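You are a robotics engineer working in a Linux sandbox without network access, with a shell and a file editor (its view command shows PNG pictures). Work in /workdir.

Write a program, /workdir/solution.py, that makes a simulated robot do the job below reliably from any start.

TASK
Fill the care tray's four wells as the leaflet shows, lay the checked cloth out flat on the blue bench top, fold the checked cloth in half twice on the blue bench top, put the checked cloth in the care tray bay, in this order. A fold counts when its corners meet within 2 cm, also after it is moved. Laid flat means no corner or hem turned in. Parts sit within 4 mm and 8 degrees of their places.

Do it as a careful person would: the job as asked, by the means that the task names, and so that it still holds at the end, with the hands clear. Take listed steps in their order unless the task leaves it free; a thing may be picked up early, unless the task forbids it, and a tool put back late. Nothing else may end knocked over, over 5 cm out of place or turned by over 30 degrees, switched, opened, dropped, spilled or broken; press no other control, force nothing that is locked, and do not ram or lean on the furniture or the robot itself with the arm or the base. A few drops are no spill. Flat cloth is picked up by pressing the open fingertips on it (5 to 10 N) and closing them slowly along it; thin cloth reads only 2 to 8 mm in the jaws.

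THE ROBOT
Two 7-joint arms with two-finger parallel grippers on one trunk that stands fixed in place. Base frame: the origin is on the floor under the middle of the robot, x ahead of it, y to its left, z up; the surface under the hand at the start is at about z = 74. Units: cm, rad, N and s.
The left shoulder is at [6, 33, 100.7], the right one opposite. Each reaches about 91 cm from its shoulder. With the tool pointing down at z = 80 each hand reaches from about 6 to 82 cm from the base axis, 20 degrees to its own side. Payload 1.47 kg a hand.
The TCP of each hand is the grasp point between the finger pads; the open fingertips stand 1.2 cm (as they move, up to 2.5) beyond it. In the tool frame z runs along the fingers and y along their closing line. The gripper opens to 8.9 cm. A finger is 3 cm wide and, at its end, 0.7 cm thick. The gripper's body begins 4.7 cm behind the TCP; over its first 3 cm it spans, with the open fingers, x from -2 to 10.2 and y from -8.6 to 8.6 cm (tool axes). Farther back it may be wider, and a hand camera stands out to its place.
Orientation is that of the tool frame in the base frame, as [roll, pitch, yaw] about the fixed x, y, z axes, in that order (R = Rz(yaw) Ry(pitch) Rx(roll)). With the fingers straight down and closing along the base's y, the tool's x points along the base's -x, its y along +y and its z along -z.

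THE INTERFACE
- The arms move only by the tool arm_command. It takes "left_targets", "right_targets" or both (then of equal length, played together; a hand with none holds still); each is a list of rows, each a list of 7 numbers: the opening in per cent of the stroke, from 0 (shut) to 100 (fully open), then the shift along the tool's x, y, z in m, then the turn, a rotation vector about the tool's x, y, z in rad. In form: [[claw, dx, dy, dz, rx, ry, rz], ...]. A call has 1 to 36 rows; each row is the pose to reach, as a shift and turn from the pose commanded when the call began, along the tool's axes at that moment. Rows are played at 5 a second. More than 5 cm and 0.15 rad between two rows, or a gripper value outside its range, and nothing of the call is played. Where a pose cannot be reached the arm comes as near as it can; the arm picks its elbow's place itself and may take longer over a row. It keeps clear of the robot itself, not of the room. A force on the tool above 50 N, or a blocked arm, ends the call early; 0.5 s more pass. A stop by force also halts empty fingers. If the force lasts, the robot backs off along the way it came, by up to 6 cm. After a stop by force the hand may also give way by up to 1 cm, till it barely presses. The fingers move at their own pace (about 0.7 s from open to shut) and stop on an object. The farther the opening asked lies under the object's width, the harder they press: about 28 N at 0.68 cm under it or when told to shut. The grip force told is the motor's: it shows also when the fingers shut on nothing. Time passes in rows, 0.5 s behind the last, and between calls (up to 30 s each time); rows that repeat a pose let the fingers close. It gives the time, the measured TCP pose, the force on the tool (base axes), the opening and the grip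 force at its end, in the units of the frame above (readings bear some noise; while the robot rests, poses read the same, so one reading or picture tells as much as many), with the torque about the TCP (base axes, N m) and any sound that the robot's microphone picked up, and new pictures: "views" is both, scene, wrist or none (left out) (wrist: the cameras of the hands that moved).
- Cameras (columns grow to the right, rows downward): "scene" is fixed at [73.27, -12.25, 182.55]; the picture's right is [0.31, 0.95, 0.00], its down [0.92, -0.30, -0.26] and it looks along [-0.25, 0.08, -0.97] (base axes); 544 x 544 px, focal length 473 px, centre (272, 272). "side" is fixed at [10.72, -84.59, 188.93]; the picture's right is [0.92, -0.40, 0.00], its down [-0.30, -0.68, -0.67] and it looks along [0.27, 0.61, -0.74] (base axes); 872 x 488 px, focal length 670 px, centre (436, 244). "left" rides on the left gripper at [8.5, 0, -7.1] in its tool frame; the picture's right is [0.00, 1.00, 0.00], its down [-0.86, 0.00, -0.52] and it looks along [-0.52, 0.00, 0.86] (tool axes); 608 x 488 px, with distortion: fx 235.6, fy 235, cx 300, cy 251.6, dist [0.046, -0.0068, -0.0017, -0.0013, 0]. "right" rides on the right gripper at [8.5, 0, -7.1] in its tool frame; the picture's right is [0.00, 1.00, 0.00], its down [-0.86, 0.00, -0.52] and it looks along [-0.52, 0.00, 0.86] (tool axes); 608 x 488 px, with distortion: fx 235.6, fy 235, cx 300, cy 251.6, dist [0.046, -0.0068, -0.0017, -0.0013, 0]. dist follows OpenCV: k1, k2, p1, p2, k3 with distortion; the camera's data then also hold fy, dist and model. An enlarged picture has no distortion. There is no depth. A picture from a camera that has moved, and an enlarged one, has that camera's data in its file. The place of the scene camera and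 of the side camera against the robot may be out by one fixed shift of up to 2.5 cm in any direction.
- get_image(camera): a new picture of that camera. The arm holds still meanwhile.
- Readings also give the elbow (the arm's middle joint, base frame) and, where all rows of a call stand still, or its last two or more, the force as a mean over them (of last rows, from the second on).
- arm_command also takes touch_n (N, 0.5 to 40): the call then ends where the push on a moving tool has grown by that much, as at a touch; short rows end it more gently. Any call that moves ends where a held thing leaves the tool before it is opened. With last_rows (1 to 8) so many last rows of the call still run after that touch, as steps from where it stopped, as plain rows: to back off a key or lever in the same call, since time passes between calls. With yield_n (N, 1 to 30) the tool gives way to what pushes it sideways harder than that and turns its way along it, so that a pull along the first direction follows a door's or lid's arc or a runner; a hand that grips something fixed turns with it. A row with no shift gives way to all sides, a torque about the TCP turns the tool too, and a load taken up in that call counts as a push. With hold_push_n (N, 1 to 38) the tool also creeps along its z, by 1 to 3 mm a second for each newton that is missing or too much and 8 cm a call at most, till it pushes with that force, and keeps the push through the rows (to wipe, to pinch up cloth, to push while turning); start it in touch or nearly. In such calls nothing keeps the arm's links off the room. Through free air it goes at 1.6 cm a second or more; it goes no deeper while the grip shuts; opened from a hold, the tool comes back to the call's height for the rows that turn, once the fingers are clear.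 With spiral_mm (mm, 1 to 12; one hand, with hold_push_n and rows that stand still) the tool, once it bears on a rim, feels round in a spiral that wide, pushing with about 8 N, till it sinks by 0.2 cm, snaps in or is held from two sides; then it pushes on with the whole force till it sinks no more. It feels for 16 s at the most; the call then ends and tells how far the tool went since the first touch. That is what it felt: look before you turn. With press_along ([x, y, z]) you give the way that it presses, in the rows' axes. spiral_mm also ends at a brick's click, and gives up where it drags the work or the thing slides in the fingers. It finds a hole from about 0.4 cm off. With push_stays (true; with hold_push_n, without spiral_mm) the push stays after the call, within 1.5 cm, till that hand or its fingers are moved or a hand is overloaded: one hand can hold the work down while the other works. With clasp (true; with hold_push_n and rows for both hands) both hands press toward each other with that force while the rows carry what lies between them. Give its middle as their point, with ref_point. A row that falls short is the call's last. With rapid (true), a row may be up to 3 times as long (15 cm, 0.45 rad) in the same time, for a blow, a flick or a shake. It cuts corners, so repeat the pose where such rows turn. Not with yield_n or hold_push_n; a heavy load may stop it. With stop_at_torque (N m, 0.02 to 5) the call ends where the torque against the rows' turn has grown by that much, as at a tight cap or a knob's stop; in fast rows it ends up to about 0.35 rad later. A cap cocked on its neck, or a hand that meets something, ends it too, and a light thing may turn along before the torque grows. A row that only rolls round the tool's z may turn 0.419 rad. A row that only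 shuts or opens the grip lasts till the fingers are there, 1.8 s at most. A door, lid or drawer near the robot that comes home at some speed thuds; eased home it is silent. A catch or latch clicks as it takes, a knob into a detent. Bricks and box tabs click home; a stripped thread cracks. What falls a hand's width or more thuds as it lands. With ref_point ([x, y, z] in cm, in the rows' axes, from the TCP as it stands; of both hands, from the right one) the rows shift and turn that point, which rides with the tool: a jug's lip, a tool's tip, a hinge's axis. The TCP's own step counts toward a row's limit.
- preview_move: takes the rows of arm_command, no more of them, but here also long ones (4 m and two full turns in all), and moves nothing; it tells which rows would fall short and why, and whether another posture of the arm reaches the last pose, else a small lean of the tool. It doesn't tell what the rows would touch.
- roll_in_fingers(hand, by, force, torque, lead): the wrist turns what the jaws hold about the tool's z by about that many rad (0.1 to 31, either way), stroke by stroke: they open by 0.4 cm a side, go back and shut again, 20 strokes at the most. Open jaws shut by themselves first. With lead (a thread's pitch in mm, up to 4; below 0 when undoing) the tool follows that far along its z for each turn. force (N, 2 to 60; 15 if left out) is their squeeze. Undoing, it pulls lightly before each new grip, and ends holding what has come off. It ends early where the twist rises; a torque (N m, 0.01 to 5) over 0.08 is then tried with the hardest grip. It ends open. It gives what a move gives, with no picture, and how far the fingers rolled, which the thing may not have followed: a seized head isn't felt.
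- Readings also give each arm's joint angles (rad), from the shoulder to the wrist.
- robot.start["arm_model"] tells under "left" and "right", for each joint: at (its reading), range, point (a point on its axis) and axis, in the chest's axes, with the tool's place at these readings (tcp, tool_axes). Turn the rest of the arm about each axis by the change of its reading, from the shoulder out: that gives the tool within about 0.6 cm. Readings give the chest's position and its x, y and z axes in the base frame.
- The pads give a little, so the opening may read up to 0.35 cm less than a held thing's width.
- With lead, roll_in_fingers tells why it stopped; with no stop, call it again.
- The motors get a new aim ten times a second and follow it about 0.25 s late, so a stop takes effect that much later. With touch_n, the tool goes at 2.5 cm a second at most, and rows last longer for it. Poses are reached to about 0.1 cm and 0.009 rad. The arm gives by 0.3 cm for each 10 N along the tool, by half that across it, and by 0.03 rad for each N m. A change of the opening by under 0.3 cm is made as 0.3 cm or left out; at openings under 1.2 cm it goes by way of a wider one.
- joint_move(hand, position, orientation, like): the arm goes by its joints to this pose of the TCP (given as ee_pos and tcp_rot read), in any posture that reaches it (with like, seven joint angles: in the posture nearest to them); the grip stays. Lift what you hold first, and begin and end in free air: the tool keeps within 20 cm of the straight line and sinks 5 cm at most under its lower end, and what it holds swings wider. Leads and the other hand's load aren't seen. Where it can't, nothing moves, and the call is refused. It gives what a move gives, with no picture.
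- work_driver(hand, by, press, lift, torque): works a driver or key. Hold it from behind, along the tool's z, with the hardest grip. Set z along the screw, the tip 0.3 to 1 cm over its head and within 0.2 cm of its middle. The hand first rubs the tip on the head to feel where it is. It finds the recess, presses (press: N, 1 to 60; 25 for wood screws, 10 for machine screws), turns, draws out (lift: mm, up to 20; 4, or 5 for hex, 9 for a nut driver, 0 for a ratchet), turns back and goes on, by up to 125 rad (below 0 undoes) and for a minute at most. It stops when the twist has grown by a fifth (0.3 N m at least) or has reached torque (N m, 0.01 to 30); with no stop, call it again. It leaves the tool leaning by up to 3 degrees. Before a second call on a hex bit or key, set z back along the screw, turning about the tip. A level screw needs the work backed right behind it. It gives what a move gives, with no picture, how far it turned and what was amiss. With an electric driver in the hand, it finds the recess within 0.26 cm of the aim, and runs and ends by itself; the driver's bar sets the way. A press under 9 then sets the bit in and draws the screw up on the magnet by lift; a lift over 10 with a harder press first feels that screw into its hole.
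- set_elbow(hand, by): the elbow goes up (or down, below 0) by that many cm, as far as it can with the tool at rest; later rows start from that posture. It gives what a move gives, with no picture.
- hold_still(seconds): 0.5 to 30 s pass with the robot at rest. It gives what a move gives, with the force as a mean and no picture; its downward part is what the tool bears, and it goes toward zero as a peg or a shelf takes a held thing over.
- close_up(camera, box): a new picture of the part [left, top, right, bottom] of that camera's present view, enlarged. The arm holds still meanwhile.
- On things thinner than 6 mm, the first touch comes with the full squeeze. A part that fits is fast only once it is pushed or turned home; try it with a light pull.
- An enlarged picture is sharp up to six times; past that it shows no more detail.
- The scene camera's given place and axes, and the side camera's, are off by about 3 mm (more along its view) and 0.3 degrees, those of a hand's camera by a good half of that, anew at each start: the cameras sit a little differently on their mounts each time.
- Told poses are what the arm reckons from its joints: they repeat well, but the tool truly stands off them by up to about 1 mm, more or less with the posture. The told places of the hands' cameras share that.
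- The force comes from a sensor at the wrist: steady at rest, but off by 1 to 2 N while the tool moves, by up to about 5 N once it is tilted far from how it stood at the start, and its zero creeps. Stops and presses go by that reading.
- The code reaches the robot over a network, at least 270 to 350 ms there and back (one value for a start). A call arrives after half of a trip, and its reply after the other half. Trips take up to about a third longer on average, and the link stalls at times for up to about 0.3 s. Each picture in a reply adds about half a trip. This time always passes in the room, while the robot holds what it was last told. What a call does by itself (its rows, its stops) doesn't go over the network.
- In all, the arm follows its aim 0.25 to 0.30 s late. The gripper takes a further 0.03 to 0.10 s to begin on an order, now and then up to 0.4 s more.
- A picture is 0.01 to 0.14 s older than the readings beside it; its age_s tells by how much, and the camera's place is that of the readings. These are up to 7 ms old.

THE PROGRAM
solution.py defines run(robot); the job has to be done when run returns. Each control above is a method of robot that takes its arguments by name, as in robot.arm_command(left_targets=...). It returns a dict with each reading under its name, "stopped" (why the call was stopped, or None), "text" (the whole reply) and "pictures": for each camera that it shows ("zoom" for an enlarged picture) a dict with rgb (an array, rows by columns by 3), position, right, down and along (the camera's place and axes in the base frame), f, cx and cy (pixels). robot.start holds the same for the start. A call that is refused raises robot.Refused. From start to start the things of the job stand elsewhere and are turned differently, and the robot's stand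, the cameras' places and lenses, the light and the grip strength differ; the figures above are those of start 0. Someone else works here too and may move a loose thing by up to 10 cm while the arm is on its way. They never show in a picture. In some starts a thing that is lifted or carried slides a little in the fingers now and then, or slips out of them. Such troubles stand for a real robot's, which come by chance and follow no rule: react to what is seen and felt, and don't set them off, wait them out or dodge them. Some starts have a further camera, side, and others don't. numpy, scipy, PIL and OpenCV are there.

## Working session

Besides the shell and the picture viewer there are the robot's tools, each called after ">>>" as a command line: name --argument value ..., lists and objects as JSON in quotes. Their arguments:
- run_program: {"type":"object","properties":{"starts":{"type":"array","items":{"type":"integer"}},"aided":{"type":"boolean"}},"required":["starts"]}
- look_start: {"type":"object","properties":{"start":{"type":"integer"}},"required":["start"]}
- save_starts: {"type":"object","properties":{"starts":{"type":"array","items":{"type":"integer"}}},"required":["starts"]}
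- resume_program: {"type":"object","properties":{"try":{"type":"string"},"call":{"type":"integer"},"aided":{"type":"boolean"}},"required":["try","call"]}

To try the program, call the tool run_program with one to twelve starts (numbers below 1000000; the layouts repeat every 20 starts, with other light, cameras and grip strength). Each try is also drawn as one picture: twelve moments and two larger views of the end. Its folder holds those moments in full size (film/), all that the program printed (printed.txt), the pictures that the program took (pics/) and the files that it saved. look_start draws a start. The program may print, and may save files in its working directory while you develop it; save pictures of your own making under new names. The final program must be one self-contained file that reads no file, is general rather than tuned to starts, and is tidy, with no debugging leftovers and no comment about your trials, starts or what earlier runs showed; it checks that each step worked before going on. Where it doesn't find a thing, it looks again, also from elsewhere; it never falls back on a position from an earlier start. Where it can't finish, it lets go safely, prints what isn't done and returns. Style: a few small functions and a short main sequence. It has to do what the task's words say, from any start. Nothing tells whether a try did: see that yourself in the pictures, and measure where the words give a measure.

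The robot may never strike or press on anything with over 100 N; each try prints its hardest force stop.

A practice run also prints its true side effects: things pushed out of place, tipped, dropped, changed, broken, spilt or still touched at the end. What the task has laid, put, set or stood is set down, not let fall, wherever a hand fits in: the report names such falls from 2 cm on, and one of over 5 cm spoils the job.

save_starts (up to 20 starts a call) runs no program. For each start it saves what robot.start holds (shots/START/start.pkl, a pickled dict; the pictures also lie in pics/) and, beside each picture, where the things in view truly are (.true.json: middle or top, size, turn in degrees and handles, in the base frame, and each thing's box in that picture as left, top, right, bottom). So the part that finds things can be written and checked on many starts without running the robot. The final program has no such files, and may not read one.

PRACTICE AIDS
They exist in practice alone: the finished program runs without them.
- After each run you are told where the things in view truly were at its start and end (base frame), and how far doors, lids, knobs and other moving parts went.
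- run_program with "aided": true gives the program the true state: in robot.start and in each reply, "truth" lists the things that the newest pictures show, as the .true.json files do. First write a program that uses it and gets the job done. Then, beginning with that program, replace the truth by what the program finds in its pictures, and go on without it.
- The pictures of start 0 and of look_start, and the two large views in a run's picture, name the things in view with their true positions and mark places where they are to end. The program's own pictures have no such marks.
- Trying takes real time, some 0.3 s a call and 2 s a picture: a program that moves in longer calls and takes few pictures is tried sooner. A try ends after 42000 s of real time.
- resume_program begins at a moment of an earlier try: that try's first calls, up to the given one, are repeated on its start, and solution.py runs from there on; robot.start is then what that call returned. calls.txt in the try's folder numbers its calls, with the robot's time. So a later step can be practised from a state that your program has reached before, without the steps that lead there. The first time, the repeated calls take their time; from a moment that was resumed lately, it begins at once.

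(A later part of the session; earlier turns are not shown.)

```bash
cd /workdir && wc -l src/*.py && cat mk.sh && cat dev/r.py && cat src/m6_spread.py
```

```text
   36 src/m0_head.py
  200 src/m1_motion.py
  106 src/m2_view.py
  217 src/m3_find.py
  247 src/m4_fill.py
  152 src/m5_cloth.py
  428 src/m6_spread.py
  154 src/m7_fold.py
 1540 total
#!/bin/bash
cat "$@" > /workdir/solution.py
ROUNDS=40


# ---------------------------------------------------------------- lifting and laying the cloth

PARKED = {"left": spot((30, 52), 25, 40, 45), "right": spot((38, -42), 25, -15, 45)}

# Where a hand pinches, which way from there is to lead when the cloth is laid, and the jaws' opening. A hand that takes
# the foot of a sloping ridge leans up the slope; as the ridge is levelled, it draws back and stays lower than the other.
Pinch = namedtuple("Pinch", "xy facing opening slope", defaults=[np.zeros(2)])

# A hand's way leads over the cloth, onto it, up, over to the laying's course, out to the full width and along it.
Plan = namedtuple("Plan", "merit ways middle direction laying")
OVER, ONTO, UP, HIGH, ACROSS, TAUT, READY = range(7)
RIDGE = 7.5          # how high a pinch is lifted straight up

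# A manner of laying held cloth down. The course is that of the fingertips: how far ahead of the laid cloth's
# middle, how high, and how far the wrist leads. The cover is the bench that it takes: how far ahead and to each side.
# The pace is the way gone in one row, and the jaws let go by opening to so many per cent.
Laying = namedtuple("Laying", "course cover pace release")
BY_TIP = Laying(((-23, 47, 0), (-23, 45, 0), (22, 3, 0), (24, 0.6, 0)), ((-26, 8), (0, 17), (27, 3)), 2, 45)
SPREADING = ((-23.5, 36, 0), (-23.5, 32, 0), (-10.5, 24, 0), (10.5, 4, 0), (13.5, 3, 0), (13.5, 0.4, 0))
BY_EDGE = Laying(SPREADING, ((-17, 15), (0, 22), (17, 17)), 2, 45)
BY_HEM = Laying(SPREADING, ((-22, 17), (0, 20), (17, 17)), 2, 45)
FIRST_FOLD = Laying(((-15, 20, 0), (-15, 17, 0), (-7, 12.5, 10), (4, 2.3, 25), (7, 1.3, 25)), ((-11, 17), (9, 17)), 2, 30)
SECOND_FOLD = Laying(((-15, 20, 15), (-15, 17, 15), (-7, 8, 20), (4, 2.2, 25), (8, 1.5, 25)), ((-15, 10), (10, 10)), 14, 30)


def park(rig, hand):
    if length(rig.at(hand)[:3] - PARKED[hand][:3]) > 3:
        rise(rig, hand, 18)
        rig.swing(hand, PARKED[hand]) or rig.move({hand: [PARKED[hand]]})


def look_at_cloth(rig, things):
    """The cloth as seen from over its middle. The search begins where it is expected."""
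    for centre in (things.cloth, *CLOTH_LOOKOUTS):
        for _ in range(3):
            hand, other = HANDS[::-1] if length(centre - SHOULDER["right"][:2]) < 78 else HANDS
            park(rig, other)
            rise(rig, hand, 18)
            outward, tilt = bearing(hand, centre), np.clip(length(centre - SHOULDER[hand][:2]) - 12, 15, 31)
            rig.swing(hand, vantage(centre + 0.8 * (20 - tilt) * heading(outward), 35, outward, 100, tilt))
            view = snapshot(rig, hand, centre, 32)
            things.note_bench(view, centre)
            cloth = Cloth(view, grid(centre, 32, 0.1), things.tray, things.near_edge)
            if cloth.share <= SCRAP:
                break
            things.cloth = cloth.centre
            if length(cloth.centre - centre) < 7:
                if DEBUG: show(rig, cloth, things)
                return cloth
            centre = cloth.centre
    raise Trouble("the cloth is not to be seen")


def winding(hand, way):
    """How far the wrist winds up along a way whose yaws run on without a jump."""
    turns = np.array([s[3] - bearing(hand, s) for s in way])
    return np.abs(turns - turns[0] + wrap(turns[0])).max()


def room_along(things, hand, way):
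    return min(things.room(hand_points(reaching(hand, s))) for s in way)


def best_way_round(things, hand, way, liking, settled=None):
    """The half turn, if any, that keeps a wrist from its stop and gives the hand most room, as far as its way is settled."""
    def merit(turn):
        turned_way = way + [0, 0, 0, turn, 0, 0, 0]
        room = room_along(things, hand, turned_way[:settled])
        return min(room - 1, 0, (160 - winding(hand, turned_way)) / 4) - liking * turn / 180 - winding(hand, turned_way) / 1000

    turn = max((0, 180), key=merit)
    return turn, merit(turn)


def home_of(things):
    """The middle of the part of the bench where both hands work best."""
    return np.array([max(48, things.near_edge + 20), max(things.tray.centre[1] + 42, 4)])


def best_middle(things, laying, courses, direction):
    """Where to lay the cloth for the most room and reach to spare, and a merit for that place."""
    home = home_of(things)
    middles = grid(home, 18, 1.5).reshape(-1, 2)
    cover = turned([(ahead, way * side) for ahead, side in laying.cover for way in (-1, 1)], direction)
    margins = [things.free_bench(middles[:, None] + cover).min(1) - 1]
    for hand, course in courses.items():
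        for s in [*course[1:], *np.linspace(course[-3], course[-1], 4)[1:3]]:
            leaning = s.copy()
            leaning[5:] += (15 if s[2] < 5 else 30 - length(s[5:])) * heading(bearing(hand, s[:2] + home))
            margins.append(0.6 * reach_left(hand, leaning, middles))
            if s[2] < 25:
                margins.append(things.room(hand_points(s) + np.c_[middles, np.zeros(len(middles))][:, None]) - 1)
        margins.append(0.6 * (41.5 - reach_left(hand, course[-1], middles)) + 1.5)
        if laying is FIRST_FOLD:
            next_pinch = 7 * heading(direction) * SIDE[hand] * np.sign(heading(direction)[1])
            margins.append(0.6 * reach_left(hand, spot(next_pinch, 0.5, 0, 0), middles) - 0.5)
    upright = np.min([reach_left(hand, course[-1], middles) for hand, course in courses.items()], axis=0)
    merits = np.minimum(np.min(margins, axis=0), 1.5) + 0.25 * np.minimum(upright, 1) - 0.05 * np.linalg.norm(middles - home, axis=1)
    return middles[np.argmax(merits)], merits.max()


def can_pinch(things, hand, s):
    return (reach_left(hand, s)[0] > 0 and things.room(hand_points(s)) > 0
            and s[0] > things.near_edge + 1.5 and s[1] < things.left_edge - 1.5)


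def hands_clear(ways):
    """Whether two hands keep clear of each other at each spot of their ways."""
    return len(ways) == 1 or all(spatial.distance.cdist(hand_points(a), hand_points(b)).min() > 1.2
                                 for a, b in zip(*ways.values()))


def plans(things, pinches, laying, facing, directions, merit=0, width=None):
    """Plans to pinch the cloth and lay it with its facing side toward each of some directions."""
    centre = np.mean([pinch.xy for pinch in pinches.values()], axis=0)
    span = np.ptp([pinch.xy @ heading(facing + 90) for pinch in pinches.values()])
    width = span if width is None else width
    height = min(laying.course[0][1], 20 if span else np.inf)
    for rank, direction in enumerate(directions):
        ways, worth = {}, merit - 0.15 * rank
        for hand, (xy, own, opening, slope) in pinches.items():
            side = np.sign(round((xy - centre) @ heading(facing + 90)))
            yaw, aside = facing + 90 * side, side * max(14 - span / 2, 0) * heading(facing + 90)
            first, lower_by = yaw + wrap(own - facing), 0.06 * length(slope)
            way = [spot(xy + aside, 16, first, opening), spot(xy + 0.07 * slope, 0.5, first, opening, slope),
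                   spot(xy, RIDGE - lower_by, first, 0), spot(xy, height - lower_by, yaw, 0)]
            for apart, (ahead, high, lead) in [(min(span, width), laying.course[0])] + [(width, p) for p in laying.course]:
                way.append(spot(home_of(things) + turned((ahead, side * apart / 2), direction), max(high - lower_by, min(high, 0.8)),
                                yaw + wrap(direction - facing), 0, -lead * heading(direction)))
            way = np.array(way)
            turn, ease = best_way_round(things, hand, way[ONTO:], 0.4 * abs(side) + 9 * (0 < span < 24), settled=1)
            way[:, 3] += turn
            way[ONTO] = reaching(hand, way[ONTO], level=True)
            way[ACROSS:, :2] -= home_of(things)
            ways[hand], worth = way, worth + ease - 0.1 * length(way[ONTO, 5:] - slope)
        middle, room = best_middle(things, laying, {hand: way[TAUT:] for hand, way in ways.items()}, direction)
        for way in ways.values():
            way[ACROSS:, :2] += middle
        if room > -4 and hands_clear(ways) and all(
                can_pinch(things, hand, way[ONTO]) and winding(hand, way) < 170 for hand, way in ways.items()):
            yield Plan(worth + room, ways, middle, direction, laying)


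def pair_plans(things, a, b, laying, slants, merit=0, width=None):
    """Plans for two pinches, with either hand at the first. They lay the cloth at each of some slants
    from the course that has the hands side by side."""
    for hands in (HANDS, HANDS[::-1]):
        pinches = dict(zip(hands, (a, b)))
        pair = angle_of(pinches["left"].xy - pinches["right"].xy)
        awkward = abs(wrap(pair - 90 - np.mean([bearing(hand, pinch.xy) for hand, pinch in pinches.items()])))
        across = 1 if wrap(pair - angle_of(heading(a.facing) + heading(b.facing))) > 0 else -1
        if awkward < 105:
            yield from plans(things, pinches, laying, pair - 90 * across,
                             90 - 90 * across + np.array(slants), merit - (awkward / 80) ** 2, width)


def first_possible(rig, choices):
    """The best of some plans that the arms can follow, with an idle hand out of the way, or None."""
    ranked = sorted(choices, key=lambda plan: -plan.merit)
    for plan in islice((plan for plan in ranked if hands_clear(rig.paths(plan.ways, 4, 12))), 8):
        for hand in set(HANDS) - set(plan.ways):
            park(rig, hand)
        if rig.can_move(plan.ways):
            if DEBUG: print('  plan merit %.1f' % plan.merit, plan.middle.round(), plan.direction, {h: np.round(w[[1, 4, -1]][:, [0, 1, 3]]).tolist() for h, w in plan.ways.items()})
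            return plan
    return None


def holding(rig, hands, thickness=0.08):
    return all(rig.opening(hand) > thickness for hand in hands)


def closing(rig, spots, drift):
    """For each hand, the spots in which its fingers close along the bench while it drifts by so much."""
    return {hand: [spot(s[:2] + np.array(drift) * (1 - grip / s[4]), rig.at(hand)[2], s[3], grip, s[5:])
                   for grip in [s[4]] * 5 + list(np.arange(s[4] - 7, 14, -7)) + [0] * 4] for hand, s in spots.items()}


def unpinch(rig, spots, drift=(0, 0)):
    """Opens the fingers while they press on the cloth, which smooths their pleats out again."""
    rig.play({hand: path[:2:-1] for hand, path in closing(rig, spots, drift).items()}, hold_push_n=4)
    rig.move({hand: [rig.shifted(hand, up=4)] for hand in spots}, step=2)


def pinch_up(rig, spots, thickness=0.08, drift=(0, 0), push=6):
    """Presses the open fingertips on the cloth and closes them along it. True if each hand then holds enough."""
    if not rig.move({hand: [s + [0, 0, 3, 0, 0, 0, 0]] for hand, s in spots.items()}):
        return False
    rig.move({hand: [s] for hand, s in spots.items()}, step=0.5, touch_n=5)
    rig.play(closing(rig, spots, drift), hold_push_n=push)
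    rig.move({hand: [rig.shifted(hand, up=0.3)] for hand in spots}, rest=2)
    if DEBUG: info(rig, spots, 'pinch')
    if holding(rig, spots, thickness):
        return True
    unpinch(rig, spots, drift)
    return False


def pinch_doubled(rig, spots):
    """Pinches a doubled cloth at its crease and lifts that. Both layers then rise in a ridge that runs to the open side,
    between the fingers of the other hand, which close on it. A ridge that they do not get is smoothed out again."""
    (first, crease), (second, hems) = spots.items()
    if not (rig.move({hand: [s + [0, 0, 6, 0, 0, 0, 0]] for hand, s in spots.items()})
            and pinch_up(rig, {first: crease})):
        return False
    shutting = [spot(hems[:2], 1.2, hems[3], grip, hems[5:]) for grip in (hems[4], 30, 0, 0)]
    for heights in ((3, RIDGE), (RIDGE, RIDGE + 1.5)):
        lifting = [spot(crease[:2], height, crease[3], 0, crease[5:]) for height in heights]
        if rig.move({first: lifting, second: shutting[:1] * 2}, step=1.2) and holding(rig, [first]):
            rig.play({second: shutting})
            if DEBUG: info(rig, spots, 'doubled')
            if 0.33 < rig.opening(second) < 1.05:
                return True
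    rig.move({hand: [spot(s[:2], 0.5, s[3], 0, s[5:])] for hand, s in spots.items()}, step=0.5, touch_n=5)
    unpinch(rig, spots)
    return False


def lower(rig, hand, height):
    rig.move({hand: [rig.shifted(hand, up=height - rig.at(hand)[2])]}, step=0.5, touch_n=5)


def let_go(rig, hands, opening=45):
    rig.move({hand: [rig.shifted(hand, grip=opening)] for hand in hands}, rest=1)
    rig.move({hand: [rig.shifted(hand, -8 * rig.pose(hand)[1][:2, 2], 8)] for hand in hands}, step=2)


def put_down(rig, ways):
    """Lays whatever still hangs from the hands on the bench, along the rest of their ways if they can."""
    if any(holding(rig, [hand]) for hand in ways):
        stage = READY if rig.at(next(iter(ways)))[2] > 15 else -2
        if not any(rig.move({hand: way[first:] for hand, way in ways.items()}, step=2) for first in (stage, -2)):
            for hand in ways:
                lower(rig, hand, 1.5)
    let_go(rig, ways)


def relay(rig, things, plan):
    """Pinches the cloth, lifts it and lays it down. True if all went as planned."""
    ways = plan.ways

    def follow(first, last, **options):
        return rig.move({hand: way[first:last] for hand, way in ways.items()}, **options) and holding(rig, ways)

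    follow(OVER, ONTO)
    take = pinch_doubled if plan.laying is SECOND_FOLD else pinch_up
    if not take(rig, {hand: way[ONTO] for hand, way in ways.items()}):
        let_go(rig, ways)
        return False
    things.cloth = plan.middle
    done = follow(UP, TAUT, step=2.5)
    if done and all(length(way[TAUT] - way[ACROSS]) > 0.2 for way in ways.values()):
        if not follow(TAUT, READY, step=0.4, touch_n=4):
            for hand, way in ways.items():
                way[TAUT:, :2] += rig.at(hand)[:2] - way[TAUT, :2] + 0.7 * unit(way[ACROSS, :2] - way[TAUT, :2])
    done = done and follow(READY, READY + 1, step=3, rest=3)
    if DEBUG: cc(rig, 'hang'); info(rig, ways)
    done = done and follow(READY + 1, None, step=plan.laying.pace, rest=1, rapid=plan.laying.pace > 5)
    if done:
        let_go(rig, ways, plan.laying.release)
    else:
        put_down(rig, ways)
    return done


# ---------------------------------------------------------------- spreading the cloth

SQUARE_ON = (0, 15, -15, 30, -30)


def hem_pinch(hold, side_inset):
    return Pinch(hold.xy + 3.2 * hold.inward + side_inset * abs(hold.side) * hold.along, angle_of(-hold.inward), 45)


def hem_holds(cloth):
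    """Pairs of holds on one hem, with their merit and the length of hem between them."""
    corners = [(index, cloth.corner(index)) for index, _ in cloth.tips()]
    corners = [(index, holds) for index, holds in corners if holds[0].sure > 0.55]
    for a, b in combinations([hold for _, holds in corners for hold in holds], 2):
        join = unit(b.xy - a.xy)
        fit = min(a.along @ join, -b.along @ join)
        if a.kind == b.kind and a.side != b.side and fit > 0 and 20 < length(b.xy - a.xy) < CLOTH + 1.5:
            same_face = cross(a.along, a.inward) * cross(b.along, b.inward) < 0
            yield 1 + a.sure + b.sure + fit - 2 * (not same_face), a, b, CLOTH - 0.2
    for index, holds in corners:
        for way, hold in zip((1, -1), holds):
            end, run = cloth.hem_end(index, way, hold.kind)
            if end and length(end.xy - hold.xy) > 17:
                yield hold.sure + run / CLOTH, hold, end, run


def hem_plans(things, cloth):
    """Plans to lift the cloth by one hem. Where corners may lie on each other, a deeper pinch takes the upper one."""
    for merit, a, b, run in sorted(hem_holds(cloth), key=lambda pair: -pair[0]):
        inset = 5 if b.side and cloth.share < 0.58 else 1.7
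        yield pair_plans(things, hem_pinch(a, inset), hem_pinch(b, inset), BY_HEM, SQUARE_ON, merit,
                         run - inset * (1 + abs(b.side)))


def edge_plans(things, cloth):
    """Plans to lift the cloth by the ends of a long side of its outline, so that all other folds fall open."""
    hull = cv2.approxPolyDP(cv2.convexHull(cloth.outline.astype(np.float32)), 2, True)[:, 0]
    for a, b in zip(hull, np.roll(hull, 1, axis=0)):
        ends = [cloth.inside(end, 2.5) for end in (a, b)]
        span, outward = length(ends[0] - ends[1]), angle_of(ends[0] - ends[1]) + 90
        outward += 180 * (heading(outward) @ (a + b - 2 * cloth.centre) < 0)
        if 16 < span < 40:
            yield from pair_plans(things, *(Pinch(end, outward, 45) for end in ends), BY_EDGE, SQUARE_ON[:3],
                                  -abs(span - 27) / 5, min(span + 10, 38))


def tip_pinches(cloth):
    """Places to lift the cloth by one hand, the best first: true corners, other sharp points, its middle."""
    pinches = [(-9, Pinch(cloth.inside(cloth.centre, 4), facing, 50)) for facing in (0, 90)]
    for index, angle in cloth.tips():
        xy, sure = cloth.outline[index], cloth.corner(index)[0].sure
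        inward = unit(cloth.stretch(index, -4, 4).mean(0) - xy)
        pinches.append((2 * ramp(sure, 0.5, 0.9) - angle / 100 - 0.02 * xy[0], Pinch(xy + 3.3 * inward, angle_of(-inward), 50)))
    return [pinch for _, pinch in sorted(pinches, key=lambda pair: -pair[0])]


def tip_plans(things, cloth):
    for pinch in tip_pinches(cloth):
        yield chain(*(plans(things, {hand: pinch}, BY_TIP, pinch.facing, (90, 70, 110, 270, 250, 290)) for hand in HANDS))


def wipe(rig, things, ends, outward, distance):
    """Strokes two corners outward and draws the cloth their way, which pulls its curls and pleats flat.
    The stroke is as long as there is room for. False if there is none."""
    ends = ends[np.argsort(-ends[:, 1])]
    wider = 0.4 + np.clip((CLOTH - length(ends[0] - ends[1])) / 2 - 0.2, 0, 2)
    for stroke in np.arange(distance, 1, -1):
        ways = {}
        for hand, corner, other in zip(HANDS, ends, ends[::-1]):
            along = unit(other - corner)
            way = np.array([spot(corner - back * outward + aside * along, height, angle_of(-along), 0) for back, aside, height
                            in ((3.5, 3.5, 14), (3.5, 3.5, 0.7), (1.2, 1.5, 0.5), (1.2 - stroke, 1.5 - wider, 0.5))])
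            way[:, 3] += best_way_round(things, hand, way, 0.4)[0]
            ways[hand] = way
        if (things.free_bench(ends + (stroke - 1.2) * outward).min() > -0.5 and hands_clear(rig.paths(ways, 4, 12))
                and all(room_along(things, hand, way) > 0.3 for hand, way in ways.items())):
            break
    else:
        return False
    if rig.move({hand: way[:2] for hand, way in ways.items()}):
        rig.move({hand: way[2:3] for hand, way in ways.items()}, step=0.7)
        rig.play({hand: [reaching(hand, way[2] + share * (way[3] - way[2]))
                         for share in (0, 0, 0, 0.15, 0.3, 0.5, 0.7, 0.85, 1, 1)] for hand, way in ways.items()}, hold_push_n=4)
        if DEBUG: info(rig, ways, 'wipe'); say('WIPE', stroke)
    rig.move({hand: [rig.shifted(hand, up=8)] for hand in ways}, step=3)
    return True


def mend(rig, things, corner, inward, gap):
    """Frees a corner that is tucked under by a gap: lifts it by its diagonal, sets it down farther out and strokes it
    back in, so that its tip rolls out. False if there is no room for that."""
    hand, other = sorted(HANDS, key=lambda hand: length(corner - SHOULDER[hand][:2] - 30 * heading(0)))
    deep = 2 * max(gap - 1.3, 0)
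    way = np.array([spot(corner + (inset + deep) * inward, height, angle_of(-inward), grip) for inset, height, grip in (
        (4.6, 14, 45), (4.6, 0.5, 45), (4.6, 2.5 + deep, 0), (3.1 - deep, 2.5 + deep, 0), (3.1, 0.3, 0), (4.9, 0.3, 45))])
    way[:, 3] += best_way_round(things, hand, way, 0)[0]
    way[1:] = [reaching(hand, s, level=True) for s in way[1:]]
    if not all(can_pinch(things, hand, s) for s in way[1:]):
        return False
    park(rig, other)
    if rig.move({hand: way[:1]}) and pinch_up(rig, {hand: way[1]}):
        rig.move({hand: way[2:5]}, step=1)
        unpinch(rig, {hand: way[5]}, -1.8 * inward)
    let_go(rig, [hand])
    return True


class Spreader:
    """Opens the cloth out step by step, and remembers what the last steps did."""

    def __init__(self):
        self.wipes, self.missed, self.held = [], [], {}
        self.widest, self.stuck, self.mends = 0, 0, 0

    def is_new(self, plan):
        """False for a plan that pinches where pinches have just failed, or the side that was last held in vain."""
        tried = [(places, 3) for places in self.missed] + [(self.held, 10)] * (self.stuck > 0)
        return not any(all(length(way[ONTO, :2] - places[hand]) < reach for hand, way in plan.ways.items())
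                       for places, reach in tried if set(places) == set(plan.ways))

    def smooth(self, rig, things, cloth):
        """Wipes or mends a cloth that is nearly flat. False if neither is due."""
        corners, gaps = cloth.oblong()
        while self.wipes and cloth.share > 0.86:
            direction, distance = self.wipes.pop(0)
            ends = np.argsort(corners @ heading(direction))[2:]
            if gaps[ends].max() > 2.6:
                break
            if wipe(rig, things, corners[ends], unit(corners[ends].mean(0) - corners.mean(0)), distance):
                return True
        self.wipes = []
        worst = np.argmax(cloth.bluntness())
        inward = unit(corners.mean(0) - corners[worst])
        if (self.mends < 3 and cloth.has_size(0) and not cloth.lies_folded(0)
                and mend(rig, things, corners[worst], inward, gaps[worst])):
            if DEBUG: say('MEND', gaps[worst].round(1))
            away = 180 * (inward[0] < 0)
            self.mends, self.wipes = self.mends + 1, [(away, 4), (away + 180, 2)]
            return True
        return False

    def lift(self, rig, things, cloth):
        """Relays the cloth once: by two hands while that opens it wider, else by one."""
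        if not self.missed:
            self.stuck = 0 if cloth.share > self.widest + 0.04 else self.stuck + 1
            self.widest = max(self.widest, cloth.share)
        by_two = chain(hem_plans(things, cloth), [edge_plans(things, cloth)]) if self.stuck < 3 else ()
        for choices in chain(by_two, tip_plans(things, cloth)):
            plan = first_possible(rig, filter(self.is_new, choices))
            if plan:
                done = relay(rig, things, plan)
                if DEBUG: say(('TIP' if len(plan.ways) == 1 else 'HEM' if plan.laying is BY_HEM else 'EDGE') + ('' if done else ' FAILED'), plan.direction)
                self.widest, self.mends = self.widest * (plan.laying is not BY_TIP), 0
                if done and plan.laying is not BY_TIP:
                    self.wipes = [(plan.direction + 180, 6), (plan.direction, 2)]
                    self.held = {hand: way[-1, :2] for hand, way in plan.ways.items()}
                self.missed = [] if done else self.missed[-2:] + [{hand: way[ONTO, :2] for hand, way in plan.ways.items()}]
                return
        if DEBUG: say('NOPLAN')
        self.missed, self.held, self.stuck = [], {}, 0
        survey(rig, things)
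```

```bash
cd /workdir && cat src/m7_fold.py
```

```text
# ---------------------------------------------------------------- folding the cloth and putting it away

# The fingertips' course over the tray's left wall: how far to the left of the bay's middle, and how high.
INTO_THE_BAY = ((19, 7), (2, 7), (-4, 3.1), (-6.5, 1.9))


def middle_lines(cloth):
    """The two lines that halve an oblong cloth, each by its ends, the shorter one first."""
    corners = cloth.oblong()[0]
    middles = (corners + np.roll(corners, 1, axis=0)) / 2
    return sorted((middles[::2], middles[1::2]), key=lambda ends: length(ends[0] - ends[1]))


def first_fold_plans(things, cloth):
    """The first fold is laid aslant, to leave both arms room at the short line of the second."""
    for (a, b), turn in product(middle_lines(cloth), (90, -90)):
        along = unit(b - a)
        pinches = (Pinch(xy, angle_of(along) + turn, 45) for xy in (a + 2 * along, b - 2 * along))
        yield from pair_plans(things, *pinches, FIRST_FOLD, (60, -60, 53, -53))


def second_fold_plans(things, cloth, crease_side):
    """The second fold is laid with its crease toward the robot."""
    hems, crease = sorted(middle_lines(cloth)[0], key=lambda xy: xy @ heading(crease_side))
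    along = unit(crease - hems)
    for facing in angle_of(along) + np.array([90, -90]):
        pinches = Pinch(crease - 2 * along, facing, 55), Pinch(hems + along, facing, 55, 20 * along)
        yield from (plan for plan in pair_plans(things, *pinches, SECOND_FOLD, (15, 0, 30)) if heading(plan.direction)[0] < 0)


def spread(rig, things):
    """Works on the cloth till it lies flat where it can be folded, and returns it."""
    spreader = Spreader()
    for _ in range(30):
        cloth = look_at_cloth(rig, things)
        if not spreader.smooth(rig, things, cloth):
            if cloth.lies_folded(0) and first_possible(rig, first_fold_plans(things, cloth)):
                return cloth
            spreader.lift(rig, things, cloth)
    raise Undone("the cloth does not lie flat")


def fold(rig, things, cloth, crease_side=None):
    """Lifts the cloth by its middle line, so that its halves hang together, and lays it down.
    Returns it and which way its new crease faces."""
    first = crease_side is None
    for _ in range(4):
        plan = first_possible(rig, first_fold_plans(things, cloth) if first else second_fold_plans(things, cloth, crease_side))
        if not plan:
            break
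        done = relay(rig, things, plan)
        if DEBUG: say('FOLD%d' % (2 - first) + ('' if done else ' FAILED'), plan.direction); folded(rig, plan)
        cloth = look_at_cloth(rig, things)
        if done and cloth.lies_folded(1 if first else 2):
            return cloth, plan.direction
        if not (cloth.lies_folded(0) if first else cloth.has_size(1, leeway=2)):
            break
    raise Undone("the cloth is not folded")


def towing(course, ahead):
    """The spots that tow the folded cloth along a course of places and heights, the hand turning as the cloth does."""
    way, tail = [], course[0][:2] - 9 * ahead
    for a, b in zip(course, course[1:]):
        for point in np.linspace(a, b, int(length(b - a) / 2) + 2)[1:]:
            ahead = unit(point[:2] - tail)
            tail = point[:2] - 9 * ahead
            way.append(spot(point, point[2], angle_of(ahead) + 90, 0, -20 * ahead))
    return way


def tow(rig, things, cloth, crease_side, bite):
    """Closes the right hand on the middle of the crease, with one finger beyond it, and draws the cloth over the wall
    into the bay, its layers lying on each other all the way. Returns which way the crease then faces."""
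    crease, opposite = max((ends[::order] for ends in middle_lines(cloth) for order in (1, -1)),
                           key=lambda ends: ends[0] @ heading(crease_side))
    outward = unit(crease - opposite)
    crease = crease + outward * max((xy - crease) @ outward for xy in cloth.outline if abs(cross(xy - crease, outward)) < 2)
    half = (bite + 1.1) / 2
    grasp = reaching("right", spot(crease + (half - bite) * outward, 0.9, angle_of(outward) + 90, jaws(2 * half), -4 * outward), True)
    course = [np.r_[crease - bite * outward, height] for height in (1, 4)]
    course += [np.r_[things.tray.place(BAY + (-0.3, aside)), height] for aside, height in INTO_THE_BAY]
    if not can_pinch(things, "right", grasp):
        raise Undone("the folded cloth cannot be taken")
    if rig.move({"right": [grasp + [0, 0, 15, 0, 0, 0, 0]]}) and pinch_up(rig, {"right": grasp}, 0.3, -half * outward, push=9):
        if not rig.move({"right": towing(course, outward)}, step=2.5):
            lower(rig, "right", 1.9)
        crease_side = rig.at("right")[3] - 90
        things.cloth = rig.at("right")[:2] - 6 * heading(crease_side)
        if DEBUG: info(rig, ['right'], 'stow'); say('TOW', rig.opening('right'))
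    let_go(rig, ["right"], 30)
    return crease_side


def stow(rig, things, cloth, crease_side):
    """Takes the folded cloth to the bay, biting deeper after a miss."""
    for bite in (3.1, 3.6, 3.9):
        park(rig, "left")
        survey(rig, things)
        crease_side = tow(rig, things, cloth, crease_side, bite)
        cloth = look_at_cloth(rig, things)
        if not cloth.lies_folded(2):
            break
        if things.tray.distance(cloth.outline, BAY, BAY_HALF).max() < 0.3:
            return
        if things.free_bench(cloth.outline).min() < -1:
            break
    raise Undone("the cloth does not lie folded in the bay")


def put_cloth_away(rig, things):
    for attempts_left in (3, 2, 1, 0):
        try:
            cloth = spread(rig, things)
            cloth, crease_side = fold(rig, things, cloth)
            cloth, crease_side = fold(rig, things, cloth, crease_side)
            return stow(rig, things, cloth, crease_side)
        except Undone as undone:
            if DEBUG: say('UNDONE')
            if not attempts_left:
                raise Trouble(undone)


# ---------------------------------------------------------------- the job

def fill_tray(rig, things):
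    for part in PARTS:
        if part not in things.placed:
            fill_well(rig, things, part)


def run(robot):
    rig, things = Rig(robot), Things()
    try:
        park(rig, "left")
        survey(rig, things)
        calibrate(rig, things)
        fill_tray(rig, things)
        if DEBUG: say('filled', _n[0], rig.now['t'])
        put_cloth_away(rig, things)
        things.placed = {part for part in PARTS if seated(rig, things, part)}
        if DEBUG: say('SEATED', len(things.placed))
        fill_tray(rig, things)
        print("Done: the wells are filled and the folded cloth lies in the bay.")
    except (Trouble, robot.Refused) as trouble:
        print("Not done:", trouble)
        if DEBUG: say('TROUBLE', trouble)
    for hand in HANDS:
        if rig.is_gripping(hand):
            lower(rig, hand, 1.5)
            let_go(rig, [hand], 80)
        park(rig, hand)
```

```bash
cd /workdir && cat src/m0_head.py src/m1_motion.py src/m5_cloth.py
```

```text
"""Fill the care tray, spread the checked cloth, fold it twice and lay it in the tray's bay.

Lengths are in cm, angles in degrees, heights are counted from the bench top.
"""
from collections import namedtuple
from itertools import chain, combinations, islice, product

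import cv2
import numpy as np
from scipy import ndimage, optimize, spatial
from scipy.spatial.transform import Rotation

DEBUG = True
BENCH_Z = 74.0
HANDS = ("left", "right")
SIDE = {"left": 1, "right": -1}
SHOULDER = {"left": np.array([6.0, 33.0, 100.7]), "right": np.array([6.0, -33.0, 100.7])}
FINGERTIP = 2.5      # how far the fingertips stand beyond the TCP
STROKE = 8.88        # the jaws' full opening
LENS = np.array([8.5, 0, -7.0])      # a hand's camera in the tool frame, and its axes
LENS_AXES = np.array([[0, 1, 0], [-0.856, 0, -0.517], [-0.517, 0, 0.856]])

TRAY = np.array([14.6, 11.55])       # half its length and width
RIM, WELL_FLOOR, BAY_FLOOR = 2.8, 1.4, 0.6
BAY, BAY_HALF = np.array([-3.05, 0]), 10.75      # in the tray's frame, like the wells and the block they are in
BLOCK, BLOCK_HALF = np.array([11.2, 0]), np.array([3.4, 11.55])

# The parts in the leaflet's order. Body is the height of the widest stretch, hold that of the fingertips
# in a grasp; rounds are the circles (height, radius) that show from above, the uppermost first.
Part = namedtuple("Part", "name radius height body hold rounds well")
PARTS = (Part("flax oil bottle", 1.8, 9.9, 6.2, 3.6, ((9.8, 1.05), (6.0, 1.8)), (10.9, 8.25)),
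         Part("wax tin", 2.5, 3.4, 3.4, 1.5, ((3.3, 2.47), (3.4, 1.9)), (10.9, 2.7)),
         Part("scouring salt jar", 1.95, 7.0, 7.0, 3.0, ((6.9, 1.9),), (10.9, -2.95)),
         Part("pot brush", 2.2, 7.1, 3.5, 1.6, ((6.5, 1.63), (3.5, 2.2)), (10.9, -8.15)))
BOTTLE, TIN, JAR, BRUSH = PARTS
PLAY = 0.1                           # between a part and the wall of its well


class Trouble(Exception):
    """A step cannot be finished."""


class Undone(Exception):
    """The cloth has to be spread out again."""


# ---------------------------------------------------------------- geometry

def heading(angle):
    return np.array([np.cos(np.radians(angle)), np.sin(np.radians(angle))])


def angle_of(v):
    return float(np.degrees(np.arctan2(v[1], v[0])))


def wrap(angle, period=360):
    return (angle + period / 2) % period - period / 2


def length(v):
    return float(np.linalg.norm(v))


def unit(v):
    return np.asarray(v, float) / max(length(v), 1e-9)


def turned(points, angle):
    """Points in the plane, turned about the origin."""
    return np.asarray(points, float) @ np.array([heading(angle), heading(angle + 90)])


def bearing(hand, xy):
    """The direction in which a place lies from a hand's shoulder."""
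    return angle_of(np.asarray(xy[:2]) - SHOULDER[hand][:2])


def spot(xy, height, yaw, grip, lean=(0, 0)):
    """A hand's pose: where its fingertips are, which way its camera side faces,
    its opening in per cent, and by how much its fingers lean toward x and y."""
    return np.array([xy[0], xy[1], height, yaw, grip, lean[0], lean[1]], float)


def tool_pose(s):
    """The TCP's position and axes at a spot."""
    upright = Rotation.from_euler("xyz", [180, 0, s[3]], degrees=True)
    axes = (Rotation.from_rotvec([s[6], -s[5], 0], degrees=True) * upright).as_matrix()
    return np.array([s[0], s[1], BENCH_Z + s[2]]) - FINGERTIP * axes[:, 2], axes


def reach_left(hand, s, shifts=np.zeros((1, 2))):
    """How much of the arm's reach is to spare at a spot, for each of some shifts of it."""
    position, axes = tool_pose(s)
    arm = position + np.c_[shifts, np.zeros(len(shifts))] - 24.7 * axes[:, 2] - SHOULDER[hand]
    sideways = arm - np.outer(arm @ axes[:, 2], axes[:, 2])
    return 62.5 - np.linalg.norm(arm - 7.6 * sideways / np.linalg.norm(sideways, axis=1, keepdims=True), axis=1)


def reaching(hand, s, level=False):
    """The spot with its fingers leaning outward as far as the arm's reach needs; if level, both tips stay at one height."""
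    s, outward = s.copy(), heading(bearing(hand, s))
    if level:
        outward = heading(s[3]) * np.sign(heading(s[3]) @ outward)
    for _ in range(20 if level else 50):
        if reach_left(hand, s)[0] > 0:
            break
        s[5:] += outward
    return s


def posture(model, chest, position, axes):
    """Joint angles that reach a pose with the elbow up."""
    points = np.array(model["point"]) + chest
    joints = np.array(model["axis"])
    aim = np.radians(angle_of(position - points[0]))
    turn = wrap(np.arctan2(axes[1, 0], axes[0, 0]) - aim, 2 * np.pi)
    low, high = np.array(model["range"]).T + [[0.05], [-0.05]]

    def miss(q):
        tcp = np.array(model["tcp"]) + chest
        tool = np.array(model["tool_axes"]).T
        for i in reversed(range(7)):
            step = Rotation.from_rotvec(joints[i] * (q[i] - model["at"][i])).as_matrix()
            tcp, tool = points[i] + step @ (tcp - points[i]), step @ tool
        return np.r_[(tcp - position) / 30, Rotation.from_matrix(tool @ axes.T).as_rotvec(), 0.02 * q[2]]

    guess = np.array([aim, 0, 0, 1.6, 0, 1.5, -turn]) * [joints[0, 2], 1, 1, 1, 1, 1, joints[0, 2]]
    return optimize.least_squares(miss, np.clip(guess, low, high), bounds=(low, high)).x


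# ---------------------------------------------------------------- moving

class Rig:
    """The robot with its newest readings."""

    def __init__(self, robot):
        self.robot = robot
        self.now = robot.start
        self.lens_error = {h: np.zeros(3) for h in HANDS}
        self.grip = {h: round(100 * min(1, self.opening(h) / STROKE)) * (self.opening(h) > 1.2) for h in HANDS}

    def call(self, control, **arguments):
        reply = getattr(self.robot, control)(**arguments)
        if "left_ee_pos" in reply:
            self.now = reply
        return reply

    def opening(self, hand):
        return self.now[hand + "_opening"]

    def is_gripping(self, hand):
        return self.now[hand + "_finger_force"] > 2 and self.opening(hand) > 0.08

    def pose(self, hand):
        axes = Rotation.from_euler("xyz", self.now[hand + "_tcp_rot"]).as_matrix()
        return np.array(self.now[hand + "_ee_pos"], float), axes

    def at(self, hand):
        """The hand's present spot; its yaw tells how far the wrist is wound up."""
        position, axes = self.pose(hand)
        tip = position + FINGERTIP * axes[:, 2]
        lean = unit(axes[:2, 2]) * np.degrees(np.arccos(np.clip(-axes[2, 2], -1, 1)))
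        yaw = angle_of(Rotation.from_rotvec([-lean[1], lean[0], 0], degrees=True).apply(axes[:, 0]))
        wound = bearing(hand, tip) + SIDE[hand] * np.degrees(self.now[hand + "_joint angles"][6])
        return spot(tip, tip[2] - BENCH_Z, wound + wrap(yaw - wound), self.grip[hand], lean)

    def shifted(self, hand, by=(0, 0), up=0, grip=None):
        s = self.at(hand)
        s[:3] += [by[0], by[1], up]
        s[4] = s[4] if grip is None else grip
        return s

    def rows(self, paths):
        """Paths of spots as the robot takes them: as shifts and turns from where each hand is."""
        rows = {}
        for hand, path in paths.items():
            origin, frame = self.pose(hand)
            rows[hand + "_targets"] = [
                [float(grip), *(frame.T @ (position - origin) / 100).tolist(),
                 *Rotation.from_matrix(frame.T @ axes).as_rotvec().tolist()]
                for grip, position, axes in ((s[4], *tool_pose(s)) for s in path)]
        return rows

    def play(self, paths, **options):
        """Plays one spot a row. True if every hand got to its last one."""
        for first in range(0, len(next(iter(paths.values()))), 36):
            piece = {hand: path[first:first + 36] for hand, path in paths.items()}
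            self.grip.update({hand: path[-1][4] for hand, path in piece.items()})
            if self.call("arm_command", **self.rows(piece), **options)["stopped"]:
                return False
            if "hold_push_n" not in options and any(
                    length(self.pose(hand)[0] - tool_pose(path[-1])[0]) > 0.8 for hand, path in piece.items()):
                return False
        return True

    def paths(self, ways, step, turn):
        """Fills in between each hand's spots, keeping the hands in step with each other."""
        last = {hand: self.at(hand) for hand in ways}
        paths = {hand: [] for hand in ways}
        for targets in zip(*ways.values()):
            goal = {hand: reaching(hand, s) for hand, s in zip(ways, targets)}
            count = 1
            for hand, s in goal.items():
                s[3] = bearing(hand, s) + wrap(s[3] - bearing(hand, s))
                change = s - last[hand]
                count = max(count, length(change[:3]) / step, (abs(change[3]) + length(change[5:])) / turn)
            shares = np.linspace(0, 1, int(np.ceil(count)) + 1)[1:]
            for hand, s in goal.items():
                paths[hand] += [last[hand] + share * (s - last[hand]) for share in shares]
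            last = goal
        return paths

    def move(self, ways, step=4.0, rest=0, **options):
        """Takes each hand through its list of spots."""
        return self.play({hand: path + path[-1:] * rest for hand, path in self.paths(ways, step, 7.5).items()}, **options)

    def can_move(self, ways):
        try:
            reply = self.call("preview_move", **self.rows(self.paths(ways, 40, 60)))
        except self.robot.Refused as e:
            if DEBUG: print('   preview refused', str(e)[:150])
            return False
        if DEBUG: print('   preview', reply['text'][:260].replace('\n', ' '))
        return not any("short" in name for name in reply)

    def swing(self, hand, s):
        """Takes a hand to a spot by its joints, which also brings the elbow back up."""
        position, axes = tool_pose(reaching(hand, s))
        like = posture(self.robot.start["arm_model"][hand], np.array(self.now["chest position"]), position, axes)
        try:
            self.call("joint_move", hand=hand, position=position.tolist(), like=like.tolist(),
                      orientation=Rotation.from_matrix(axes).as_euler("xyz").tolist())
        except self.robot.Refused:
            return False
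        return self.grip[hand] == s[4] or self.move({hand: [s]})


# ---------------------------------------------------------------- seeing the cloth

CLOTH = 33.4         # the length of a hem
CHECK = CLOTH / 12   # from one red check to the next
FIRST_CHECK = 0.85   # from two of the hems to the first red check; from the other two it is half a period more
SCRAP = 0.05         # a patch under this share of the cloth is taken for something else
TRACE = 0.25         # between the points of an outline

# A place on a hem: the directions along the hem and into the cloth, the kinds (+1 or -1) of that hem and, at a
# corner, of the hem that runs inward, and how sure all this is.
Hold = namedtuple("Hold", "xy along inward kind side sure")


def cloth_mask(warm, green, light, glare, seen, on_tray, cell):
    """The cloth among the places seen. Its pale checks are told from worn paint by the edges round them."""
    seen = ndimage.binary_erosion(seen, iterations=3)
    unlike = warm - 0.15 * light - green
    bench = seen & (unlike < 0.08)
    if bench.any():
        unlike += np.where(glare, 4, 0.6) * np.maximum(light - np.percentile(light[bench], 97), 0) * (warm > 0.1)
    unlike_wood = np.minimum(0.87 - warm - 2.5 * green + 0.28 * np.minimum(light, 0), 0.8 * (light + warm / 2 - green / 3 + 1.35))
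    unlike[on_tray] = np.minimum(unlike, unlike_wood)[on_tray]
    checked = seen & (disc_mean(seen & (green < -0.17) & (light > -2.2), 2.7, cell) > 0.005)
    marks = np.zeros(seen.shape, np.int32)
    marks[ndimage.binary_erosion(~checked | (unlike < 0.08), border_value=1)] = 1
    marks[ndimage.binary_erosion(checked & (unlike > 0.33), iterations=2)] = 2
    tones = np.dstack([np.minimum(unlike, 0.45), 0.4 * light, 0 * light])
    cv2.watershed(np.clip(128 + 150 * tones, 0, 255).astype(np.uint8), marks)
    mask = largest(disc_mean(marks == 2, 0.3, cell) > 0.4)
    return ndimage.binary_fill_holes(disc_mean(disc_mean(mask, 1, cell) > 0.001, 1, cell) > 0.999)


class Cloth:
    """The cloth's outline and checks, as one picture shows them."""

    def __init__(self, view, places, tray, near_edge):
        height = 0.2 + BAY_FLOOR * (tray.distance(places) < 0)
        warm, green, light = (cv2.GaussianBlur(tint, (0, 0), 1) for tint in view.tints(places, height))
        colours = view.colours(places, height)
        seen = (colours.max(2) > 0) & (tray.distance(places, BLOCK, BLOCK_HALF) > 0) & (places[..., 0] > near_edge - 1.5)
        self.places, self.cell = places, cell_of(places)
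        self.red = (warm / 4 - green).astype(np.float32)
        mask = cloth_mask(warm, green, light, colours[..., 1] > 246, seen, tray.distance(places) < 1.5, self.cell)
        self.depth = ndimage.distance_transform_edt(mask) * self.cell
        self.share = mask.sum() * (self.cell / CLOTH) ** 2
        if self.share > SCRAP:
            self.centre = places[mask].mean(0)
            rim = max(cv2.findContours(mask.astype(np.uint8), cv2.RETR_EXTERNAL, cv2.CHAIN_APPROX_NONE)[0], key=len)
            rim = ndimage.gaussian_filter1d(places[rim[:, 0, 1], rim[:, 0, 0]], 2, axis=0, mode="wrap")
            run = np.r_[0, np.cumsum(np.linalg.norm(np.diff(rim, axis=0), axis=1))]
            self.outline = np.c_[tuple(np.interp(np.arange(0, run[-1], TRACE), run, values) for values in rim.T)]

    def inside(self, xy, depth):
        """The nearest place that lies so deep within the outline."""
        places = self.places[self.depth >= min(depth, self.depth.max())]
        return places[np.argmin(np.linalg.norm(places - xy, axis=1))]

    def stretch(self, index, start, end):
        """The outline from so many cm past one of its points to so many."""
        steps = np.round(np.linspace(start, end, round(abs(end - start) / TRACE) + 1) / TRACE).astype(int)
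        return self.outline.take(index + steps, axis=0, mode="wrap")

    def hem_match(self, origin, along, inward, depth):
        """Near +1 or -1 if the checks lie as they do beside a hem of that kind, else near 0."""
        ahead, deep = np.meshgrid(0.2 + np.arange(0, 2, 1 / 16) * CHECK, 0.2 + np.arange(0, depth, 1 / 16) * CHECK)
        cells = (origin + ahead[..., None] * along + deep[..., None] * inward - self.places[0, 0]) / self.cell
        red = cv2.remap(self.red, cells[..., ::-1].astype(np.float32), None, cv2.INTER_LINEAR)
        return float(np.mean(red * np.cos(2 * np.pi * (deep - FIRST_CHECK) / CHECK)) / (0.42 * red.std() + 0.002))

    def tips(self, span=3):
        """The outline's sharp points: their index and the angle there."""
        before, after = (np.roll(self.outline, round(way * span / TRACE), axis=0) - self.outline for way in (1, -1))
        angles = np.degrees(np.arctan2(cross(after, before), (after * before).sum(1))) % 360
        sharp = (angles == ndimage.minimum_filter1d(angles, round(span / TRACE), mode="wrap")) & (angles < 135)
        return [(index, angles[index]) for index in np.flatnonzero(sharp)]

    def corner(self, index):
        """The two holds at a sharp point of the outline, one for each of its hems."""
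        (a, first), (b, second) = (line_through(self.stretch(index, way * 0.75, way * 4)) for way in (1, -1))
        xy = self.outline[index]
        if cross(first, second) > 0.5:
            xy = a + first * cross(b - a, second) / cross(first, second)
        one, other = self.hem_match(xy, first, second, 2), self.hem_match(xy, second, first, 2)
        sure = min(abs(one), abs(other), 1) * ramp(abs(first @ second), 0.6, 0.25) * ramp(length(xy - self.outline[index]), 1.4, 0.7)
        return (Hold(xy, first, second, np.sign(one), np.sign(other), sure),
                Hold(xy, second, first, np.sign(other), np.sign(one), sure))

    def hem_end(self, index, way, kind):
        """Follows a hem from a corner. The farthest hold on it, and how far along that is."""
        found = None, 0
        for run in np.arange(4, CLOTH - 3):
            middle, along = line_through(self.stretch(index, way * (run - CHECK), way * (run + CHECK)))
            inward = turned(along, 90 * way)
            match = kind * self.hem_match(middle - CHECK * along, along, inward, 1)
            if match > 0.6:
                found = Hold(middle, -along, inward, kind, 0, min(match, 1)), run
            elif run > found[1] + 4:
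                break
        return found

    def oblong(self):
        """The corners of the four straight sides that fit the outline, and how far each is from the cloth."""
        box = cv2.boxPoints(cv2.minAreaRect(self.outline.astype(np.float32))).astype(float)
        sides = []
        for a, b in zip(box, np.roll(box, -1, axis=0)):
            share, off = (self.outline - a) @ (b - a) / length(b - a) ** 2, np.abs(cross(self.outline - a, unit(b - a)))
            near = (np.abs(share - 0.5) < 0.42) & (off < 2.5)
            sides.append(line_through(self.outline[near]) if near.sum() > 20 else (a, unit(b - a)))
        corners = np.array([a + u * cross(b - a, v) / cross(u, v) for (a, u), (b, v) in zip(sides[-1:] + sides, sides)])
        return corners, np.linalg.norm(self.outline[:, None] - corners, axis=2).min(0)

    def bluntness(self):
        """For each corner of the oblong: above 0 if the cloth is turned in there, so that it falls short and has no point."""
        corners, gaps = self.oblong()
        nearest = np.linalg.norm(self.outline[:, None] - corners, axis=2).argmin(0)
        points = [(self.stretch(index, -2, 2)[[0, -1]].mean(0) - self.outline[index]) @ unit(corners.mean(0) - corner)
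                  for index, corner in zip(nearest, corners)]
        return gaps - points + 0.12

    def has_size(self, times, leeway=1.0):
        """Whether the outline is as long and as wide as that of the cloth folded in half so many times."""
        corners, gaps = self.oblong()
        opposite = np.linalg.norm(corners - np.roll(corners, 1, axis=0), axis=1).reshape(2, 2)
        excess = opposite[:, np.argsort(opposite.sum(0))] - CLOTH / np.array([(1, 1), (2, 1), (2, 2)][times])
        if times == 0:
            return self.share > 0.97 and excess.min() > -1.1 and excess.mean(0).min() > -0.6 and gaps.max() < 4.2
        return (self.share * 2 ** times > 1 - 0.08 * leeway and -1.3 * leeway < excess.min()
                and excess.max() < 1.4 * leeway and gaps.max() < 1.8 * leeway)

    def evenness(self):
        """How evenly the checks run on over the whole top layer, both ways; a pleat breaks their beat."""
        places, red = self.places[self.depth > 1.2], self.red[self.depth > 1.2]
        red = (red - red.mean()) / red.std()
        return min(max(abs(np.mean(red * np.exp(2j * np.pi * places @ heading(angle_of(side) + slant) / CHECK)))
                       for slant in range(-6, 7)) for side in np.diff(self.oblong()[0][:3], axis=0))

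    def lies_folded(self, times):
        """Whether the cloth lies folded in half so many times; for none, whether it lies flat."""
        return self.has_size(times) and (self.bluntness().max() < 0 if times == 0 else times == 1 or self.evenness() > 0.31)


def cross(a, b):
    return a[..., 0] * b[..., 1] - a[..., 1] * b[..., 0]


def line_through(points):
    """The middle of some points, and the direction in which they run."""
    middle = points.mean(0)
    along = np.linalg.svd(points - middle)[2][0]
    return middle, along * np.sign(along @ (points[-1] - points[0]) + 1e-9)
```

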